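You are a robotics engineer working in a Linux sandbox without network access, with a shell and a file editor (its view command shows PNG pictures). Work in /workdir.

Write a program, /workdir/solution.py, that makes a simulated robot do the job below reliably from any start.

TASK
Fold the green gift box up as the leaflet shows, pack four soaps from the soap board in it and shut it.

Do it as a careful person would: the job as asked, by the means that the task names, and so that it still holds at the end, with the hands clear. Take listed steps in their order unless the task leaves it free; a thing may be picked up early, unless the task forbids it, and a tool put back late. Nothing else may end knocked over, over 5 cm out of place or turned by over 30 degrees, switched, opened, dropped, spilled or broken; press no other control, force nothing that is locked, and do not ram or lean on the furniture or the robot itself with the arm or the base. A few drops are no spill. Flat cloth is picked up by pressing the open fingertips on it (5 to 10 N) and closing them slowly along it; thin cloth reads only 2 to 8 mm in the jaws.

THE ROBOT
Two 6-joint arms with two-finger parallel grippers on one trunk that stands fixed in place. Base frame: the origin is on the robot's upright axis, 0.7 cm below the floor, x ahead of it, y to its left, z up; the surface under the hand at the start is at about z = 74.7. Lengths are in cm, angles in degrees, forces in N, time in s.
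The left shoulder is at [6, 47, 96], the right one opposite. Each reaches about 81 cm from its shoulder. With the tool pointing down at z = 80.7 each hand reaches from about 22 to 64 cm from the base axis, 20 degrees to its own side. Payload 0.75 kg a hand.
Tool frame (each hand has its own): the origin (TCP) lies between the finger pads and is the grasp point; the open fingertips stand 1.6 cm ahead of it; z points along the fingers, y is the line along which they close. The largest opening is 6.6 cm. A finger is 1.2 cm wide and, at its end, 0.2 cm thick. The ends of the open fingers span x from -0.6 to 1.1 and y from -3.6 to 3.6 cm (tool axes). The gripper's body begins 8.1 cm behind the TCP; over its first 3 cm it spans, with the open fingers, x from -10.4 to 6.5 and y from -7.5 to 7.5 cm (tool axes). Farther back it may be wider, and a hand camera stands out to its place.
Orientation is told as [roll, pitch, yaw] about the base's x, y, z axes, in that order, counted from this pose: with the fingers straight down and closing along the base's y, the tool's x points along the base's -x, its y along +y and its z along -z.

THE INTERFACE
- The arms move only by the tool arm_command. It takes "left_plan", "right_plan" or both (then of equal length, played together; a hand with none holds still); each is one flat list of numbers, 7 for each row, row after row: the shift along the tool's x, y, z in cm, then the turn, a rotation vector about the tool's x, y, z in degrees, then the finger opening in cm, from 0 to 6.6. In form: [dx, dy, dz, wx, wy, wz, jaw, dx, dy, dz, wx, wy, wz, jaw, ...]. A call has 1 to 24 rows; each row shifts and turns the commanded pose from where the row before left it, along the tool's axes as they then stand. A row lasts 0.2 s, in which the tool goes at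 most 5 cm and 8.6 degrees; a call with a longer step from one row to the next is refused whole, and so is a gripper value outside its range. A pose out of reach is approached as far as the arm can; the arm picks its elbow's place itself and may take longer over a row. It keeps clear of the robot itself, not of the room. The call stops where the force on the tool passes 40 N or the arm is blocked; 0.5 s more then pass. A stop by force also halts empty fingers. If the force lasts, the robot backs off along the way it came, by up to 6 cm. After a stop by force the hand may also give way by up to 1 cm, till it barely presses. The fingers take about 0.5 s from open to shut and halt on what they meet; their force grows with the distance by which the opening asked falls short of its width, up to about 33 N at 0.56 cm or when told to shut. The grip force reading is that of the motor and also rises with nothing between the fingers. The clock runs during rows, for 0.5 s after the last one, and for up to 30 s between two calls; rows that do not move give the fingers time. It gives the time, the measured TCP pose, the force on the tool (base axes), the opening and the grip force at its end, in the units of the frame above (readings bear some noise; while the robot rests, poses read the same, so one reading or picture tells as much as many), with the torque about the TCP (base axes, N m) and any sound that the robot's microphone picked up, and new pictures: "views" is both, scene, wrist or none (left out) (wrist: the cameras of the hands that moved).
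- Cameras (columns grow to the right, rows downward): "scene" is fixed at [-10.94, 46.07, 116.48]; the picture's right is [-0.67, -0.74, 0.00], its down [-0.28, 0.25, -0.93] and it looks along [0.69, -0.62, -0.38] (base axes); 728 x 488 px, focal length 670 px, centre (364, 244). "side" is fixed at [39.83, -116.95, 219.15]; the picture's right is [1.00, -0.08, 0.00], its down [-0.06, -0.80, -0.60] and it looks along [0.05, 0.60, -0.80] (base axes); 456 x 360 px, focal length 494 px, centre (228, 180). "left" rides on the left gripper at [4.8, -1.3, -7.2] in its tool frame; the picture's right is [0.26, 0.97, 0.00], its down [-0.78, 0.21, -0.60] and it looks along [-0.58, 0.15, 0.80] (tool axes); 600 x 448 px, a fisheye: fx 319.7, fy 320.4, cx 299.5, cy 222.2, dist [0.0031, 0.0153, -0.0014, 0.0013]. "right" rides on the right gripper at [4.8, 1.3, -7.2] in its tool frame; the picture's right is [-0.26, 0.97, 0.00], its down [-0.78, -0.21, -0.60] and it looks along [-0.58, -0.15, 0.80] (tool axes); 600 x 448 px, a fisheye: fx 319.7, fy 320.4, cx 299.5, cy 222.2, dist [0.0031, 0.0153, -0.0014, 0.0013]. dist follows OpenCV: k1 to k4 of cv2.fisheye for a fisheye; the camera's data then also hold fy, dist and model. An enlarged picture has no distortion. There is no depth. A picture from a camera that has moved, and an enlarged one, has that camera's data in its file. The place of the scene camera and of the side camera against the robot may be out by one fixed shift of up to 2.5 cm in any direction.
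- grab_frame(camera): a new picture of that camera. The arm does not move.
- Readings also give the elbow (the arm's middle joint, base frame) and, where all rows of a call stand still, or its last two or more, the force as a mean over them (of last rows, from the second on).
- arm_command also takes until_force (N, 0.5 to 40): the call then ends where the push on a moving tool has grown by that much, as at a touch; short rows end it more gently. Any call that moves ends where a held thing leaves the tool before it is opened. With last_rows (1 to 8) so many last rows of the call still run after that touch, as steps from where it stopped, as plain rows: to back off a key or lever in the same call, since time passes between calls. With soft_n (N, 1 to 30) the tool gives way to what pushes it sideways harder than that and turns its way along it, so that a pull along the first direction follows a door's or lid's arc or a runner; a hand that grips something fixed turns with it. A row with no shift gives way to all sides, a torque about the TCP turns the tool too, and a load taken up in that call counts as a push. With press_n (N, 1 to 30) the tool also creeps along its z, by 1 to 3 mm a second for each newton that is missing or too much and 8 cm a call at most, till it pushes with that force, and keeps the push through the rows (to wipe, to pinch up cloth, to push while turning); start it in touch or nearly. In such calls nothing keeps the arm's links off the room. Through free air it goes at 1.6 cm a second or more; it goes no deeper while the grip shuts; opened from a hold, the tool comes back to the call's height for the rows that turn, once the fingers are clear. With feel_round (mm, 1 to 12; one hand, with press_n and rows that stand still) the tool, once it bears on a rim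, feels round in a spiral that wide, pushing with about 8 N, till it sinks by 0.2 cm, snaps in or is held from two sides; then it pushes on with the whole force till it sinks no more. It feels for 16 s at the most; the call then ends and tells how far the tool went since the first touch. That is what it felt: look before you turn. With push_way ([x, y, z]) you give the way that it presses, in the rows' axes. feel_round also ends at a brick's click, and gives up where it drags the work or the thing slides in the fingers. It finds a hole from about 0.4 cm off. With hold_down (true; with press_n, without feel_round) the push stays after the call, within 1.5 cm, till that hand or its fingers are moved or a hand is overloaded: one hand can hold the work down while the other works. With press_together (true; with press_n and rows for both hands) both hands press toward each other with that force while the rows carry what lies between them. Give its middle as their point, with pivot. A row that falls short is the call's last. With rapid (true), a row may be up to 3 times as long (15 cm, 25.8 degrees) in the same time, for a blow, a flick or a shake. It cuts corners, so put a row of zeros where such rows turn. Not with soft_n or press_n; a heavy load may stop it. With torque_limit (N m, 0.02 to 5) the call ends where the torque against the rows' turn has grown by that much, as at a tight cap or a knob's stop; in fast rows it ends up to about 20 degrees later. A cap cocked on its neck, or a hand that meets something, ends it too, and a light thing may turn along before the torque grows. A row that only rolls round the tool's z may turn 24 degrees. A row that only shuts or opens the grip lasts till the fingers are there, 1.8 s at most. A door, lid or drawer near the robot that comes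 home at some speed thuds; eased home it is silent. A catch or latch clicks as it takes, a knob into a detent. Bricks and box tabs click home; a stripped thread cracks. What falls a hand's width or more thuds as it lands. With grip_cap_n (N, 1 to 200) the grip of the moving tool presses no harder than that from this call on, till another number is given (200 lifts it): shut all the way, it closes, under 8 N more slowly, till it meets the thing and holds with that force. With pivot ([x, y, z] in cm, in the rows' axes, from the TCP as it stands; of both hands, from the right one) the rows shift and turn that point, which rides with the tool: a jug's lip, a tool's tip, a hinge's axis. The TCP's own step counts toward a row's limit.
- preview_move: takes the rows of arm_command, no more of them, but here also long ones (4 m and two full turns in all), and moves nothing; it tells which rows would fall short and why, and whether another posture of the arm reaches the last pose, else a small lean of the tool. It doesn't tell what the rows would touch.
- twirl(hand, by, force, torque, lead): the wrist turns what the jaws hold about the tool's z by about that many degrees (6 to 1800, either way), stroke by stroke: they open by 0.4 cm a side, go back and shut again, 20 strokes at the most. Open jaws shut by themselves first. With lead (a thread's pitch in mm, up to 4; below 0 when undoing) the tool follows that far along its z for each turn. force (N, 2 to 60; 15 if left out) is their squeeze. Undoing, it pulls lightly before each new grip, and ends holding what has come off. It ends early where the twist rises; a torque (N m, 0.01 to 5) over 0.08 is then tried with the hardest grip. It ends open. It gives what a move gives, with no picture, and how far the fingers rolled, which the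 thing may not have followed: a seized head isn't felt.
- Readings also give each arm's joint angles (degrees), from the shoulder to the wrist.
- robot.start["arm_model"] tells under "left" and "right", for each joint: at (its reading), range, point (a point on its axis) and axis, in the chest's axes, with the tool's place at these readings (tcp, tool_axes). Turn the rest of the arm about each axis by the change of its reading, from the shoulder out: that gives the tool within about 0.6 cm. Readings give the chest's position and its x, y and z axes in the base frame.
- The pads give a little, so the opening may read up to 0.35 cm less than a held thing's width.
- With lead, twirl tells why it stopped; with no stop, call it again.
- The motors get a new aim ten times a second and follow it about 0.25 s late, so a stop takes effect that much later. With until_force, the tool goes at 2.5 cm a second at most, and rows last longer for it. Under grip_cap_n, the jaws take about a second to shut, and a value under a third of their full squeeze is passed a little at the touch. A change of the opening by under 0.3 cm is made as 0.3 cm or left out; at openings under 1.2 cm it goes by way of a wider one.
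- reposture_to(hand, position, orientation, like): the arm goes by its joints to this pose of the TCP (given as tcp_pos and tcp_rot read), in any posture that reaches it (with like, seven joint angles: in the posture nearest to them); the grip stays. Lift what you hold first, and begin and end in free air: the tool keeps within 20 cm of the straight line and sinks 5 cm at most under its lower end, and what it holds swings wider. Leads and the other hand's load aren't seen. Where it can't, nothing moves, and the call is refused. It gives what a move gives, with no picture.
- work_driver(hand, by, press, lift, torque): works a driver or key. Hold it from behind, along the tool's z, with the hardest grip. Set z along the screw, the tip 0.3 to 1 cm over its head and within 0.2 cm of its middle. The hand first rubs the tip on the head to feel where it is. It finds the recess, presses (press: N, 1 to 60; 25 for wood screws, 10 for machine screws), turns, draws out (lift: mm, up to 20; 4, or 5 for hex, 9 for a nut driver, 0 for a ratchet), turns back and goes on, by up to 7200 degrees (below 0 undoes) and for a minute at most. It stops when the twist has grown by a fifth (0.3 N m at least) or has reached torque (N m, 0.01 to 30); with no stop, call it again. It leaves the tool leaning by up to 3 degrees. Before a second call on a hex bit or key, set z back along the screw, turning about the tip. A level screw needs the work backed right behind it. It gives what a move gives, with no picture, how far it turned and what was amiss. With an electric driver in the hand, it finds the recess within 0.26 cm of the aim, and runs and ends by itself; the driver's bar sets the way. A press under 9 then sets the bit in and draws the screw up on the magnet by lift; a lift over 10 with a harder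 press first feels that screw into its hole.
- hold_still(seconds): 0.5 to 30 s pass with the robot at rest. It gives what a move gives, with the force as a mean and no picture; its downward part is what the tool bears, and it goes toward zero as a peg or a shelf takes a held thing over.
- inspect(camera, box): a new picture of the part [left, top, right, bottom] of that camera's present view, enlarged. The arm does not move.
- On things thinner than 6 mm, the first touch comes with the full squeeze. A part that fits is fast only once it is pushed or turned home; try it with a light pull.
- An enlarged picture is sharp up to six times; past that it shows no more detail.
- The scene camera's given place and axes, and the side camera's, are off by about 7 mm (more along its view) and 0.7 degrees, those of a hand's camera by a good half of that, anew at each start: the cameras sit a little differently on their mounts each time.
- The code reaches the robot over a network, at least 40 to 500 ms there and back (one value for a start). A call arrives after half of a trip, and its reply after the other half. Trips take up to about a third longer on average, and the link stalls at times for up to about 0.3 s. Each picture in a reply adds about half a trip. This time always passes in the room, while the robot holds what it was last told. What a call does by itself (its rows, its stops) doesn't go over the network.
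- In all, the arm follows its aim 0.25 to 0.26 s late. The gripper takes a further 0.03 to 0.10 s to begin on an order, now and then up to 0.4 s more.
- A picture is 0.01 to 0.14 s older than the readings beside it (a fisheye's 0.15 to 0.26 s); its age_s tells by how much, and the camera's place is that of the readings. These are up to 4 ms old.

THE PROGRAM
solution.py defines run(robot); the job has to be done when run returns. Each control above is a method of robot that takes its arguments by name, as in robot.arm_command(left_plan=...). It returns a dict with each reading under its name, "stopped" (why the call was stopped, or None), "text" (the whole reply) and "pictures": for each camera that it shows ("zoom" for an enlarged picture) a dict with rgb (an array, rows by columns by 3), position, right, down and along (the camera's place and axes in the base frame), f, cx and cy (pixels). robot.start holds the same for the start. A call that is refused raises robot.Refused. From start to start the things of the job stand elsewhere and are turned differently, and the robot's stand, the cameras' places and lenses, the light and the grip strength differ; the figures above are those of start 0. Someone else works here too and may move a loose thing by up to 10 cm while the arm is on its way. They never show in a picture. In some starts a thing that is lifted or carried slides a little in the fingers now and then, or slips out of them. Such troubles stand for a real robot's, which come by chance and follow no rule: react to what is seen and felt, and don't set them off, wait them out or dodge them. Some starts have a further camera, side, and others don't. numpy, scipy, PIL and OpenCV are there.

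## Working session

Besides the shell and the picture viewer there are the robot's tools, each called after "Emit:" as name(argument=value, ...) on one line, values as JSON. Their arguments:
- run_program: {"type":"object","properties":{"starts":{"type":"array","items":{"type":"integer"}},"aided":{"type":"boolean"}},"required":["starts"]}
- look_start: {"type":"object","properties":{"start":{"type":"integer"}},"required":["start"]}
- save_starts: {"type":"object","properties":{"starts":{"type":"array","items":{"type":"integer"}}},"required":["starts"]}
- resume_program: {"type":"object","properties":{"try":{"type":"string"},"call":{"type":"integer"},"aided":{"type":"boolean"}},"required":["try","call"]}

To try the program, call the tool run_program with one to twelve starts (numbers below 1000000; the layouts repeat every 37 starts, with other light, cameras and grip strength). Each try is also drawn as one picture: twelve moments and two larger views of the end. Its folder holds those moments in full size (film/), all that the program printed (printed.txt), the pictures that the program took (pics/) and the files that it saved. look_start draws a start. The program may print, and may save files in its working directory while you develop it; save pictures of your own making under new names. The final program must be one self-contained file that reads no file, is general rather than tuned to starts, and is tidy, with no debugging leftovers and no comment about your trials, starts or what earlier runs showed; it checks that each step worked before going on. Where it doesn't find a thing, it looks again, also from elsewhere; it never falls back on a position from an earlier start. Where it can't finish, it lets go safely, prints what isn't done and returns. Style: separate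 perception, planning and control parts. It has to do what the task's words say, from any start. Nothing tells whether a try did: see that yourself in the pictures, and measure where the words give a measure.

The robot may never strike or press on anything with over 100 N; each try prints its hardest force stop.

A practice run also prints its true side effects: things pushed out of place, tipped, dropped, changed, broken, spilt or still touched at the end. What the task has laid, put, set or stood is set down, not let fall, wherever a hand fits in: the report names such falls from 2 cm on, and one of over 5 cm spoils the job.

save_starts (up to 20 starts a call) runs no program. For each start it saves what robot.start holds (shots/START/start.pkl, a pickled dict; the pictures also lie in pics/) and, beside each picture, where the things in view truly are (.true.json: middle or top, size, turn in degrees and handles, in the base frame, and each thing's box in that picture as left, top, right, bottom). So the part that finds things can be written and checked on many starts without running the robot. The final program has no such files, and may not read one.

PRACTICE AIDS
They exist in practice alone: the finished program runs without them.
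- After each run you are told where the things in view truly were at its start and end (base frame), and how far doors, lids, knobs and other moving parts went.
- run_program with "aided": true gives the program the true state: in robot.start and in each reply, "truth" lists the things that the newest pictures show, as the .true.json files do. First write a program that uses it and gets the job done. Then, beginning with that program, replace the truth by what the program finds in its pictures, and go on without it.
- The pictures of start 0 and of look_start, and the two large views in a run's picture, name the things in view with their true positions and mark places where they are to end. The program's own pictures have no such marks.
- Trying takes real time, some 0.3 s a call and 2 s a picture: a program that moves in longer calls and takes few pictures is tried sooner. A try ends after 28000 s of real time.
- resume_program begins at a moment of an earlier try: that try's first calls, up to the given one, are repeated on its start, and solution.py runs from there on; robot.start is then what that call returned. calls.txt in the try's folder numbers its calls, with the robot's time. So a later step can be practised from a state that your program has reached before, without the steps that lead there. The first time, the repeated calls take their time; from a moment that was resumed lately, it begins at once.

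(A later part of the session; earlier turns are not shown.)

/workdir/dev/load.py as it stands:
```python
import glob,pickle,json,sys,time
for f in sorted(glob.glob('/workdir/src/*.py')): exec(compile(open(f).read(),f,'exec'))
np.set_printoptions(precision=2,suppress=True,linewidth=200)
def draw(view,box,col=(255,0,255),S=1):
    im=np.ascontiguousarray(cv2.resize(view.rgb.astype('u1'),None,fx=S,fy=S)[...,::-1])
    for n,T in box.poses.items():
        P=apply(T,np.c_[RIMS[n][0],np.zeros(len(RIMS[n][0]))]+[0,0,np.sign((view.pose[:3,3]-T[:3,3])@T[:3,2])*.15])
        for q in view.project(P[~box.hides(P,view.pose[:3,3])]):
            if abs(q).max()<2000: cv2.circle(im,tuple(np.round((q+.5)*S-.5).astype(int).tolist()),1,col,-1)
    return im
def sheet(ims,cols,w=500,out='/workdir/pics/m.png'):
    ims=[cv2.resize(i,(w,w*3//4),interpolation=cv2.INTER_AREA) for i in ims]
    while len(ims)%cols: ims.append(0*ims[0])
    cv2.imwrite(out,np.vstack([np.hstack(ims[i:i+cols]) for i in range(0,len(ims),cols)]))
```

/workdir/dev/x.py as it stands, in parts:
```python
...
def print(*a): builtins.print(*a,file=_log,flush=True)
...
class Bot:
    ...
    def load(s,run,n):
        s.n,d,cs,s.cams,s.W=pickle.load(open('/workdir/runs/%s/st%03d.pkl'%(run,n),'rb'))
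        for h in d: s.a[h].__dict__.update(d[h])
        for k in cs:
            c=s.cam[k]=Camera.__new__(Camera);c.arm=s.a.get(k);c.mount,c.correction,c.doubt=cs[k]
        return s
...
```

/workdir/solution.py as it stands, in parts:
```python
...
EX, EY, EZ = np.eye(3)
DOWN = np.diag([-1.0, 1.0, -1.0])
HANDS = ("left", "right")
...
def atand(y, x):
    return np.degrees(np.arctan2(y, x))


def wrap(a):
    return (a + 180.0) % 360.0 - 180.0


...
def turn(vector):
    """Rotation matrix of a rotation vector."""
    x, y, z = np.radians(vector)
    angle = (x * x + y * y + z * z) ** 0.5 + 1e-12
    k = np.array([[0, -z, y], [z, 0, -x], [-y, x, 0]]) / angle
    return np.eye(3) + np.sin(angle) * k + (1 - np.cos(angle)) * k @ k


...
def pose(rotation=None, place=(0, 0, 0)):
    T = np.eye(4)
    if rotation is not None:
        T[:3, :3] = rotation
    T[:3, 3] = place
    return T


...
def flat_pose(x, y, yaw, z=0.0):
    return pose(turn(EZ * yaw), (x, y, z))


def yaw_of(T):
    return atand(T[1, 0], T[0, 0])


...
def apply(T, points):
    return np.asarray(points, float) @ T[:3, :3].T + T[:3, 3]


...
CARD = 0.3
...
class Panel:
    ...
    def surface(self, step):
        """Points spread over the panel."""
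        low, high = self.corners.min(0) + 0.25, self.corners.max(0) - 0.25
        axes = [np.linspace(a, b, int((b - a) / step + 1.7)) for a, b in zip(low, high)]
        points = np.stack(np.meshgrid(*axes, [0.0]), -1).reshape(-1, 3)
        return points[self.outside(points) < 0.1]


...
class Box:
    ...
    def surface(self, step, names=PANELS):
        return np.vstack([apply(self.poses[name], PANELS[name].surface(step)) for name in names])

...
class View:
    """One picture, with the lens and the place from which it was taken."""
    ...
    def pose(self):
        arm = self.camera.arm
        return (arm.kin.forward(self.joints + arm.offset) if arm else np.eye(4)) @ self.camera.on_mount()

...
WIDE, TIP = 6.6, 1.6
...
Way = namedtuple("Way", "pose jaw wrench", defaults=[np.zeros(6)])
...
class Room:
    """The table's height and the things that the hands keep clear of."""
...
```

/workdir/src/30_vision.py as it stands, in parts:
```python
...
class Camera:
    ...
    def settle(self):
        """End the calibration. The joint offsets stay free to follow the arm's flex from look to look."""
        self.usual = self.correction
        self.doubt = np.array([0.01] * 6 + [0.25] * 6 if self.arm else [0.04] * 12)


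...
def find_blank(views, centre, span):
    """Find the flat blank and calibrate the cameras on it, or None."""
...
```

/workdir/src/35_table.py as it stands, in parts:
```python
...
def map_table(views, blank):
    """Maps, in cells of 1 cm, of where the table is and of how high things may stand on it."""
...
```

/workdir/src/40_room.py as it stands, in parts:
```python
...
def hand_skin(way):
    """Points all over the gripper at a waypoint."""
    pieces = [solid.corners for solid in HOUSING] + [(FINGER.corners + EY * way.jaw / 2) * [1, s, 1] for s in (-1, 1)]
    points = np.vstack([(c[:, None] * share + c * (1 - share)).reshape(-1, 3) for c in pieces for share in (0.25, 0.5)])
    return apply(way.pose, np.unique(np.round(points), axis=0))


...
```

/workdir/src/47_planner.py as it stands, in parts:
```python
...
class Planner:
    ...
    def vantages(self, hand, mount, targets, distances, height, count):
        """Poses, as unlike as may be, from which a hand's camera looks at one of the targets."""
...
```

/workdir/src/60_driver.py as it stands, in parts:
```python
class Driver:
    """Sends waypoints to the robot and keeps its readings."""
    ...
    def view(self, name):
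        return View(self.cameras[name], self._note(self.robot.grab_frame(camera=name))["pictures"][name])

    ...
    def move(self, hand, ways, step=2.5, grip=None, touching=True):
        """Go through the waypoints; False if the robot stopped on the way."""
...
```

View /workdir/start0/pics/000_side.png

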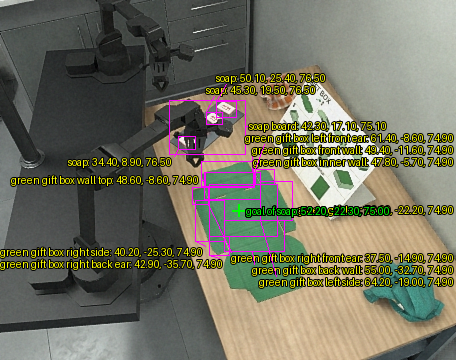

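View /workdir/start0/pics/000_scene.png

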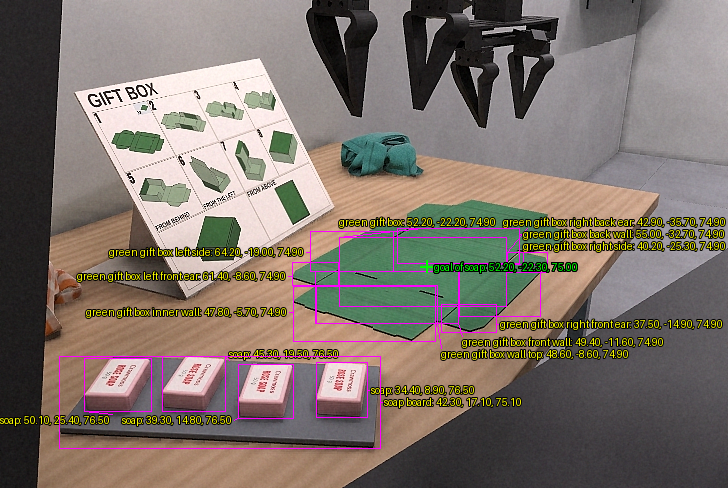

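```bash
cd /workdir && python3 - <<'E'
import pickle,json,glob,numpy as np
np.set_printoptions(precision=0,suppress=True)
for i in range(0,37):
    s=pickle.load(open(f'shots/{i}/start.pkl','rb'))
    th={}
    for f in glob.glob(f'shots/{i}/pics/*.true.json'):
        d=json.load(open(f)); d=d if isinstance(d,list) else d.get('things',d)
        for t in d:
            if 'gift' not in t['name']: th[(t['name'],tuple(t.get('centre',t.get('top'))))]=t
    from collections import Counter
    print(i,np.array(s['left_tcp_pos']),np.array(s['right_tcp_pos']),'side' in s['pictures'],dict(Counter(k[0] for k in th)))
print([t for k,t in th.items()][:2])
E
cat runs/061*/calls.txt | tail -3; ls runs/061*| head -20; du -sh runs; df -h . | tail -1
```

```text
0 [ 28.   9. 107.] [ 38. -18. 101.] True {'soap': 4, 'soap board': 1}
1 [ 37.  20. 102.] [ 29.  -4. 106.] True {'soap': 4, 'soap board': 1}
2 [39. 14. 95.] [ 33. -13. 104.] True {'soap': 4, 'soap board': 1}
3 [ 33.  32. 100.] [ 29.  -3. 104.] True {'soap': 4, 'soap board': 1}
4 [ 38.  35. 105.] [35. -0. 95.] True {'soap': 4, 'soap board': 1}
5 [ 34.  11. 100.] [ 37. -19.  97.] True {'soap': 4, 'soap board': 1}
6 [ 34.  10. 102.] [ 37. -20. 103.] True {'soap': 4, 'soap board': 1}
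7 [ 32.  15. 106.] [ 32. -15. 105.] True {'soap': 4, 'soap board': 1}
8 [41. 31. 98.] [34. -8. 99.] True {'soap': 4, 'soap board': 1}
9 [ 31.  17. 105.] [ 32. -15. 105.] True {'soap': 4, 'soap board': 1}
10 [ 28.   6. 105.] [ 37. -19.  99.] True {'soap': 4, 'soap board': 1}
11 [ 34.  11. 103.] [ 35. -23. 106.] True {'soap': 4, 'soap board': 1}
12 [33. 71. 97.] [ 33. -14. 103.] True {'soap': 4}
13 [37. 36. 99.] [35. -4. 99.] True {'soap': 4, 'soap board': 1}
14 [39. 22. 97.] [ 35.  -8. 100.] True {'soap': 4, 'soap board': 1}
15 [ 37.  19. 101.] [ 33. -13. 106.] True {'soap': 4, 'soap board': 1, 'orange towel': 1}
16 [ 36.  21. 100.] [ 34.  -8. 100.] True {'soap': 4, 'soap board': 1}
17 [ 28.   7. 107.] [ 44. -30. 100.] True {'soap': 4}
18 [ 37.  20. 100.] [ 34. -10. 102.] True {'soap': 4, 'soap board': 1}
19 [48. 31. 96.] [ 29.  -4. 105.] True {'soap': 4, 'soap board': 1, 'orange towel': 1}
20 [ 36.  22. 106.] [35. -7. 97.] True {'soap': 4, 'soap board': 1}
21 [39. 16. 98.] [ 34. -11.  98.] True {'soap': 4, 'soap board': 1}
22 [ 32.  73. 101.] [ 27. -10. 106.] True {'soap': 4}
23 [ 35.  23. 101.] [ 34. -10.  99.] True {'soap': 4, 'soap board': 1}
24 [38. 17. 97.] [ 34. -10. 103.] True {'soap': 4, 'soap board': 1}
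25 [ 29.   4. 105.] [ 39. -27.  96.] True {'soap': 4}
26 [ 29.   5. 104.] [ 31. -18. 108.] True {'soap': 4, 'soap board': 1}
27 [ 28.   8. 106.] [ 37. -19. 101.] True {'soap': 4, 'soap board': 1}
28 [ 31.  17. 107.] [ 37. -19. 102.] True {'soap': 4}
29 [35.  7. 98.] [ 31. -17. 105.] True {'soap': 4, 'soap board': 1}
30 [ 38.  18. 100.] [ 33. -12. 104.] True {'soap': 4, 'soap board': 1}
31 [ 28.   7. 106.] [ 36. -21.  98.] True {'soap': 4}
32 [ 29.   4. 105.] [ 37. -41. 102.] True {'soap': 4, 'soap board': 1}
33 [ 35.  23. 103.] [35. -7. 96.] True {'soap': 4, 'soap board': 1}
34 [39. 15. 97.] [ 45. -27. 100.] True {'soap': 4, 'soap board': 1}
35 [ 34.   9. 101.] [ 40. -32. 107.] True {'soap': 4, 'soap board': 1}
36 [42. 76. 97.] [ 37. -20. 102.] True {'soap': 4}
[{'name': 'soap', 'centre': [32.9, 15.1, 75.9], 'size': [6.8, 4.4, 2.0], 'yaw': 65.0, 'tilt': 0, 'foot_top_z': [74.9, 76.9]}, {'name': 'soap', 'centre': [54.1, 6.8, 75.9], 'size': [6.8, 4.4, 2.0], 'yaw': 69.0, 'tilt': 0, 'foot_top_z': [74.9, 76.9]}]
454 1492.0 s arm_command
455 1513.0 s hold_still
456 1513.5 s inspect
calls.txt
film
film.png
log.txt
pics
printed.txt
r441.pkl
r456.pkl
solution.py
st438.pkl
st439.pkl
st440.pkl
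st441.pkl
st442.pkl
st443.pkl
st444.pkl
st445.pkl
st446.pkl
st447.pkl
st448.pkl
640M	runs
/dev/vda        252G  2.3G   79G   3% /
```

```bash
cd /workdir && cat > src/65_cell.py <<'E'
# ======================================================================================
# Control: looking and getting about
# ======================================================================================

class GiveUp(Exception):
    """The job cannot be finished."""


OVERHEAD = 106
OUTWARD = {"left": 1, "right": -1}
OVERVIEWS = [(30, 30, 70), (32, 30, 0), (30, 28, -70), (34, 12, -20), (28, 12, 80)]


class Cell:
    """The robot with what it knows of the table and the box."""

    def __init__(self, robot):
        self.driver = Driver(robot)
        self.arms = self.driver.arms
        self.kins = {hand: arm.kin for hand, arm in self.arms.items()}
        self.fixed = [name for name in self.driver.cameras if name not in HANDS]
        self.box = self.room = self.planner = None

    def overhead(self, hand, x=30, y=34, yaw=0):
        s = OUTWARD[hand]
        return Way(pose(turn(EZ * s * yaw) @ DOWN, (x, s * y, OVERHEAD)), WIDE)

    def view_from(self, hand, ways):
        self.driver.move(hand, ways + ways[-1:] * 2, 4, touching=False)
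        return self.driver.view(hand)

    def overview(self):
        """Views of the whole table, from the fixed cameras and from both hands high above it."""
        views = []
        for hand in sorted(HANDS, key=lambda hand: -abs(self.arms[hand].pose[1, 3])):
            way = self.driver.way(hand)
            up = way._replace(pose=pose(DOWN, (min(way.pose[0, 3], 34), way.pose[1, 3], OVERHEAD)))
            self.driver.move(hand, [up, self.overhead(hand)], 4, touching=False)
        for hand in HANDS:
            views += [self.view_from(hand, [self.overhead(hand, *place)]) for place in OVERVIEWS]
            self.driver.move(hand, [self.overhead(hand)], 4, touching=False)
        return views + [self.driver.view(name) for name in self.fixed]

    def chart(self, views):
        self.room = Room(self.box.frame[2, 3] - CARD / 2, *map_table(views, self.box))
        self.planner = Planner(self.room, self.kins)

    def survey(self):
        """Find the blank, calibrate cameras and arms on it and map the table."""
        views = self.views = self.overview()
        self.box = find_blank(views, (42, 0, 74.5), 45)
        if self.box is None:
            return False
        self.chart(views)
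        targets = apply(self.box.frame, [(u, v, 0) for u in (-8, 0, 8) for v in (-24, -12, 0, 12)])
        for hand in HANDS:
            for T in self.planner.vantages(hand, self.driver.cameras[hand].mount, targets, (15, 33), 9, 10):
                views.append(self.view_from(hand, self.route(hand, Way(T, WIDE))))
            self.driver.move(hand, self.route(hand, self.overhead(hand)), 4, touching=False)
        self.box = find_blank(views, self.box.frame[:3, 3], 12)
        self.chart(views)
        for camera in self.driver.cameras.values():
            camera.settle()
        return True

    def route(self, hand, goal):
        other = hand_skin(self.driver.way(other_hand(hand)))
        return self.planner.route(hand, self.driver.way(hand), goal, np.vstack([self.box.surface(1.5), other]))


def other_hand(hand):
    return HANDS[hand == "left"]


E
cat > dev/wrap.py <<'E'
# ---------------------------------------------------------------- dev wrapper
import pickle, builtins, types, time, traceback, io
np.set_printoptions(precision=2, suppress=True, linewidth=200)
_log = None
def log(*a):
    global _log
    _log = _log or open('log.txt', 'w')
    builtins.print(*a, file=_log, flush=True)
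class _P(pickle.Pickler):
    def persistent_id(s, o):
        if isinstance(o, Spy): return 'robot'
        if isinstance(o, (type, types.FunctionType)) and globals().get(o.__name__) is o: return o.__name__
class _U(pickle.Unpickler):
    def persistent_load(s, k): return globals().get('SPY') if k == 'robot' else globals()[k]
def dump(o, f):
    with open(f, 'wb') as h: _P(h).dump(o)
def undump(f): return _U(open(f, 'rb')).load()
View.__getstate__ = lambda s: {**s.__dict__, 'rgb': s.rgb.astype(np.float16)}
View.__setstate__ = lambda s, d: s.__dict__.update(d, rgb=d['rgb'].astype(np.float32))
NAMES = {('side', -1): 'right side', ('side', 1): 'left side', ('wing', -1): 'right lid wing', ('wing', 1): 'left lid wing', 'flap': 'lid flap', 'inner': 'inner wall', 'top': 'wall top', 'front': 'front wall', 'back': 'back wall', 'lid': 'lid'}
for s_ in (-1, 1):
    for t_ in (-1, 1): NAMES['ear', s_, t_] = ('left' if s_ > 0 else 'right') + (' front' if t_ > 0 else ' back') + ' ear'
def short(c): return c[:2] if isinstance(c, str) else c[0][0] + ''.join('+' if x > 0 else '-' for x in c[1:])
def true_frame(truth):
    th = {t['name'][15:]: t for t in truth if t['name'].startswith('green')}
    M = {'back wall': (0, -8.16), 'right side': (-9.65, 0), 'left side': (9.65, 0), 'front wall': (0, 8.15)}
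    if '' not in th or not any(k in th for k in M): return None
    A = np.array([M[k] for k in M if k in th] + [(0, 0)]); Bq = np.array([th[k]['pivot'][:2] for k in M if k in th] + [th['']['centre'][:2]])
    a = A - A.mean(0); b = Bq - Bq.mean(0); an = atand((a[:, 0] * b[:, 1] - a[:, 1] * b[:, 0]).sum(), (a * b).sum())
    return flat_pose(*(Bq.mean(0) - turn(EZ * an)[:2, :2] @ A.mean(0)), an, (np.mean(th['']['foot_top_z']) + th['']['centre'][2]) / 2)
def xyy(T): return np.r_[T[:3, 3], yaw_of(T)]
class Spy:
    def __init__(s, robot):
        s.robot, s.start, s.Refused, s.n, s.folds, s.frame, s.tilt, s.soaps = robot, robot.start, robot.Refused, 0, {}, None, 0, []
        s.note(robot.start)
    def note(s, r):
        s.r = r
        if r.get('truth'):
            d = {t['name'][15:]: t['now'] for t in r['truth'] if 'now' in t}
            s.folds.update({k: d[v] for k, v in NAMES.items() if v in d})
            f = true_frame(r['truth']); s.frame = s.frame if f is None else f
            s.tilt = ([t['tilt'] for t in r['truth'] if t['name'] == 'green gift box'] + [s.tilt])[0]
            s.soaps = [t for t in r['truth'] if t['name'] == 'soap'] or s.soaps
    def __getattr__(s, name):
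        def call(**kw):
            r = getattr(s.robot, name)(**kw); s.n += 1; s.note(r)
            odd = [l for l in r['text'].split('\n') if l and not l.startswith(('left_', 'right_', 'chest', 'clock', 'truth', 'stops so far')) and 'joints allow' not in l and 'picture' not in l]
            if odd: log(s.n, '  !!', [l[:160] for l in odd])
            return r
        return call
E
cat > dev/t_survey.py <<'E'
def run(robot):
    global SPY
    SPY = Spy(robot); c = Cell(SPY); t = time.process_time()
    try:
        log('ok', c.survey(), SPY.n, round(time.process_time() - t), SPY.r['clock'])
        log(xyy(c.box.frame), xyy(c.box.frame) - xyy(SPY.frame), [c.arms[h].offset for h in HANDS])
    except Exception: log(traceback.format_exc())
    dump((c, SPY.frame, SPY.start['truth']), 'cell.pkl')
E
cat > b.sh <<'E'
#!/bin/bash
# ./b.sh dev/t_x.py : dev build;  ./b.sh : final build
cd /workdir; if [ $# -gt 0 ]; then cat src/*.py dev/wrap.py "$@" > solution.py; else cat src/*.py > solution.py; fi; python3 -m py_compile solution.py && python3 -c "import solution"
E
cat > l.sh <<'E'
#!/bin/bash
# ./l.sh [runs] [width] [lines]
cd /workdir; for D in $(ls -d runs/* | tail -${1:-1}); do echo $D; sed 's/array//g; s/\[ */[/g; s/  */ /g; s/\b0\././g' $D/log.txt | tail -${3:-300} | cut -c1-${2:-200}; tail -5 $D/printed.txt; done
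E
chmod +x b.sh; sed -i 's#^np.set_print#exec(open("/workdir/dev/wrap.py").read())\nnp.set_print#' dev/load.py; ./b.sh dev/t_survey.py
```

```text
(no output)
```

Emit:
run_program(starts=[4], aided=true)

```text
start 4: the program ran to its end; ended at 9 s after 4 calls; force stops 0; side effects: none; picture: runs/062_start4/film.png
truly, at the start (base frame, cm): green gift box middle [42.7, -7.5, 74.9], turned 177.0 degrees; soap middle [38.5, 33.1, 76.6], turned -148.0 degrees; green gift box inside top [42.7, -7.6, 75.1], turned 177.0 degrees; soap middle [47.3, 20.7, 76.6], turned -147.0 degrees; soap middle [42.3, 26.4, 76.6], turned -144.0 degrees; soap middle [33.5, 38.8, 76.6], turned -143.0 degrees; green gift box right front ear middle [30.9, 4.0, 74.9], turned to -0.0 degrees (shut 90.0, open 0.0); green gift box right side middle [30.3, -6.8, 74.9], turned to 0.0 degrees (shut 90.0, open 0.0); green gift box front wall middle [43.3, 3.4, 74.9], turned to -0.0 degrees (shut 90.0, open 0.0); green gift box wall top middle [43.5, 6.5, 74.9], turned to -0.0 degrees (shut 90.0, open 0.0); green gift box inner wall middle [43.7, 9.6, 74.9], turned to -0.0 degrees (shut 90.0, open 0.0); green gift box right back ear middle [29.7, -17.5, 74.9], turned to 0.0 degrees (shut 90.0, open 0.0); green gift box back wall middle [42.0, -18.4, 74.9], turned to -0.0 degrees (shut 90.0, open 0.0); green gift box left front ear middle [55.7, 2.5, 74.9], turned to -0.0 degrees (shut 90.0, open 0.0); green gift box left side middle [55.1, -8.2, 74.9], turned to 0.0 degrees (shut 90.0, open 0.0); soap board middle [40.4, 29.7, 75.2], turned -145.0 degrees
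truly, at the end (base frame, cm): green gift box middle [42.7, -7.5, 74.9], turned 177.0 degrees; soap middle [38.5, 33.1, 76.6], turned -148.0 degrees; green gift box inside top [42.7, -7.6, 75.1], turned 177.0 degrees; soap middle [47.3, 20.7, 76.6], turned -147.0 degrees; soap middle [42.3, 26.4, 76.6], turned -144.0 degrees; soap middle [33.5, 38.8, 76.6], turned -143.0 degrees; green gift box right lid wing middle [30.1, -28.5, 74.9], turned to 0.0 degrees (shut 90.0, open 0.0); soap board middle [40.4, 29.7, 75.2], turned -145.0 degrees; green gift box lid flap middle [40.9, -38.7, 74.9], turned to 0.0 degrees (shut 90.0, open 0.0); green gift box lid middle [41.4, -28.8, 74.9], turned to 0.0 degrees (shut 90.0, open 0.0); green gift box right back ear middle [29.7, -17.5, 74.9], turned to 0.0 degrees (shut 90.0, open 0.0); green gift box back wall middle [42.0, -18.4, 74.9], turned to -0.0 degrees (shut 90.0, open 0.0); green gift box inner wall middle [43.7, 9.6, 74.9], turned to -0.0 degrees (shut 90.0, open 0.0); green gift box left lid wing middle [52.7, -29.8, 74.9], turned to 0.0 degrees (shut 90.0, open 0.0); green gift box right front ear middle [30.9, 4.0, 74.9], turned to -0.0 degrees (shut 90.0, open 0.0); green gift box wall top middle [43.5, 6.5, 74.9], turned to -0.0 degrees (shut 90.0, open 0.0)
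truly, parts that move: green gift box right front ear turns from 90 (shut) to 0 (open) degrees: -0 at the start, -0 to -0 on the way, -0 at the end; green gift box right side turns from 90 (shut) to 0 (open) degrees: 0 at the start, 0 to 0 on the way, 0 at the end; green gift box front wall turns from 90 (shut) to 0 (open) degrees: -0 at the start, -0 to -0 on the way, -0 at the end; green gift box wall top turns from 90 (shut) to 0 (open) degrees: -0 at the start, -0 to -0 on the way, -0 at the end; green gift box inner wall turns from 90 (shut) to 0 (open) degrees: -0 at the start, -0 to -0 on the way, -0 at the end; green gift box right back ear turns from 90 (shut) to 0 (open) degrees: 0 at the start, 0 to 0 on the way, 0 at the end; green gift box back wall turns from 90 (shut) to 0 (open) degrees: -0 at the start, -0 to -0 on the way, -0 at the end; green gift box left front ear turns from 90 (shut) to 0 (open) degrees: -0 at the start, -0 to -0 on the way, -0 at the end
```

```bash
cd /workdir && ./l.sh
```

```text
runs/062_start4
4 !! ['taken']
Traceback (most recent call last):
 File "solution.py", line 1472, in run
 log('ok', c.survey(), SPY.n, round(time.process_time() - t), SPY.r['clock'])
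 ~~~~~~~~^^
 File "solution.py", line 1393, in survey
 views = self.views = self.overview()
 ~~~~~~~~~~~~~^^
 File "solution.py", line 1383, in overview
 views += [self.view_from(hand, [self.overhead(hand, *place)]) for place in OVERVIEWS]
 ~~~~~~~~~~~~~~^^^^^^^^^^^^^^^^^^^^^^^^^^^^^^^^^^^^^
 File "solution.py", line 1373, in view_from
 return self.driver.view(hand)
 ~~~~~~~~~~~~~~~~^^^^^^
 File "solution.py", line 1279, in view
 return View(self.cameras[name], self._note(self.robot.grab_frame(camera=name))["pictures"][name])
 ~~~~~~~~~~^^^^^^^^^^^^^^^^^^^^^^^^^^^^^^^^^^^^
 File "solution.py", line 1274, in _note
 arm.read(reply)
 ~~~~~~~~^^^^^^^
 File "solution.py", line 1199, in read
 R = Rotation.from_euler("xyz", reply[name + "tcp_rot"], degrees=True).as_matrix() @ DOWN
 ~~~~~^^^^^^^^^^^^^^^^^^
KeyError: 'left_tcp_rot'
```

```bash
cd /workdir && sed -i 's/self._note(self.robot.grab_frame(camera=name))/self.robot.grab_frame(camera=name)/' src/60_driver.py && sed -i "s/'stops so far'))/'stops so far', 'taken'))/" dev/wrap.py && sed -i "s/, SPY.r\['clock'\]/, SPY.r.get('clock')/" dev/t_survey.py && ./b.sh dev/t_survey.py
```

```text
(no output)
```

Emit:
run_program(starts=[25], aided=true)

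```text
start 25: the program ran to its end; ended at 155 s after 70 calls; force stops 0; side effects: none; picture: runs/063_start25/film.png
truly, at the start (base frame, cm): green gift box middle [31.2, -29.9, 73.2], turned 177.0 degrees; soap middle [41.7, 8.7, 74.9], turned 178.0 degrees; green gift box inside top [31.2, -30.0, 73.4], turned 177.0 degrees; soap middle [41.9, -6.5, 75.0], turned 179.0 degrees; soap middle [40.7, 16.3, 74.9], turned -177.0 degrees; soap middle [41.0, 1.1, 74.9], turned -178.0 degrees; green gift box left side middle [43.6, -30.5, 73.2], turned to 0.0 degrees (shut 90.0, open 0.0); green gift box left front ear middle [44.1, -19.7, 73.2], turned to -0.0 degrees (shut 90.0, open 0.0); green gift box front wall middle [31.7, -19.0, 73.2], turned to 0.0 degrees (shut 90.0, open 0.0); green gift box wall top middle [31.8, -15.9, 73.2], turned to -0.0 degrees (shut 90.0, open 0.0); green gift box left back ear middle [43.1, -41.2, 73.2], turned to 0.0 degrees (shut 90.0, open 0.0); gift box leaflet middle [57.8, -41.6, 86.4], turned -101.0 degrees; green gift box inner wall middle [32.0, -12.8, 73.2], turned to -0.0 degrees (shut 90.0, open 0.0); green gift box back wall middle [30.7, -40.8, 73.2], turned to 0.0 degrees (shut 90.0, open 0.0); green gift box right side middle [18.8, -29.3, 73.2], turned to -0.0 degrees (shut 90.0, open 0.0); green gift box right front ear middle [19.3, -18.6, 73.2], turned to -0.0 degrees (shut 90.0, open 0.0)
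truly, at the end (base frame, cm): green gift box middle [31.2, -29.9, 73.2], turned 177.0 degrees; soap middle [41.7, 8.7, 74.9], turned 178.0 degrees; green gift box inside top [31.2, -30.0, 73.4], turned 177.0 degrees; soap middle [41.9, -6.5, 75.0], turned 179.0 degrees; soap middle [40.7, 16.3, 74.9], turned -177.0 degrees; soap middle [41.0, 1.1, 74.9], turned -178.0 degrees; green gift box back wall middle [30.7, -40.8, 73.2], turned to 0.0 degrees (shut 90.0, open 0.0); green gift box right side middle [18.8, -29.3, 73.2], turned to -0.0 degrees (shut 90.0, open 0.0); green gift box right back ear middle [18.3, -40.0, 73.2], turned to 0.0 degrees (shut 90.0, open 0.0); green gift box left side middle [43.6, -30.5, 73.2], turned to 0.0 degrees (shut 90.0, open 0.0); green gift box left back ear middle [43.1, -41.2, 73.2], turned to 0.0 degrees (shut 90.0, open 0.0); green gift box front wall middle [31.7, -19.0, 73.2], turned to 0.0 degrees (shut 90.0, open 0.0); green gift box lid middle [30.2, -51.2, 73.2], turned to 0.0 degrees (shut 90.0, open 0.0); green gift box wall top middle [31.8, -15.9, 73.2], turned to -0.0 degrees (shut 90.0, open 0.0); green gift box right front ear middle [19.3, -18.6, 73.2], turned to -0.0 degrees (shut 90.0, open 0.0); green gift box left front ear middle [44.1, -19.7, 73.2], turned to -0.0 degrees (shut 90.0, open 0.0)
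truly, parts that move: green gift box left side turns from 90 (shut) to 0 (open) degrees: 0 at the start, 0 to 0 on the way, 0 at the end; green gift box left front ear turns from 90 (shut) to 0 (open) degrees: -0 at the start, -0 to -0 on the way, -0 at the end; green gift box front wall turns from 90 (shut) to 0 (open) degrees: 0 at the start, 0 to 0 on the way, 0 at the end; green gift box wall top turns from 90 (shut) to 0 (open) degrees: -0 at the start, -0 to -0 on the way, -0 at the end; green gift box left back ear turns from 90 (shut) to 0 (open) degrees: 0 at the start, 0 to 0 on the way, 0 at the end; green gift box inner wall turns from 90 (shut) to 0 (open) degrees: -0 at the start, -0 to -0 on the way, -0 at the end; green gift box back wall turns from 90 (shut) to 0 (open) degrees: 0 at the start, 0 to 0 on the way, 0 at the end; green gift box right side turns from 90 (shut) to 0 (open) degrees: -0 at the start, -0 to -0 on the way, -0 at the end
```

```bash
cd /workdir && ./l.sh
```

```text
runs/063_start25
ok True 70 10 154.8
[30.98 -30.08 73.05 -3.25] [-.18 -.22 -.18 -.67] [([.45, .31, .13, -2.95, -1.67, -.23]), ([-2.13, .44, -.32, 4.37, 1.05, -.03])]
```

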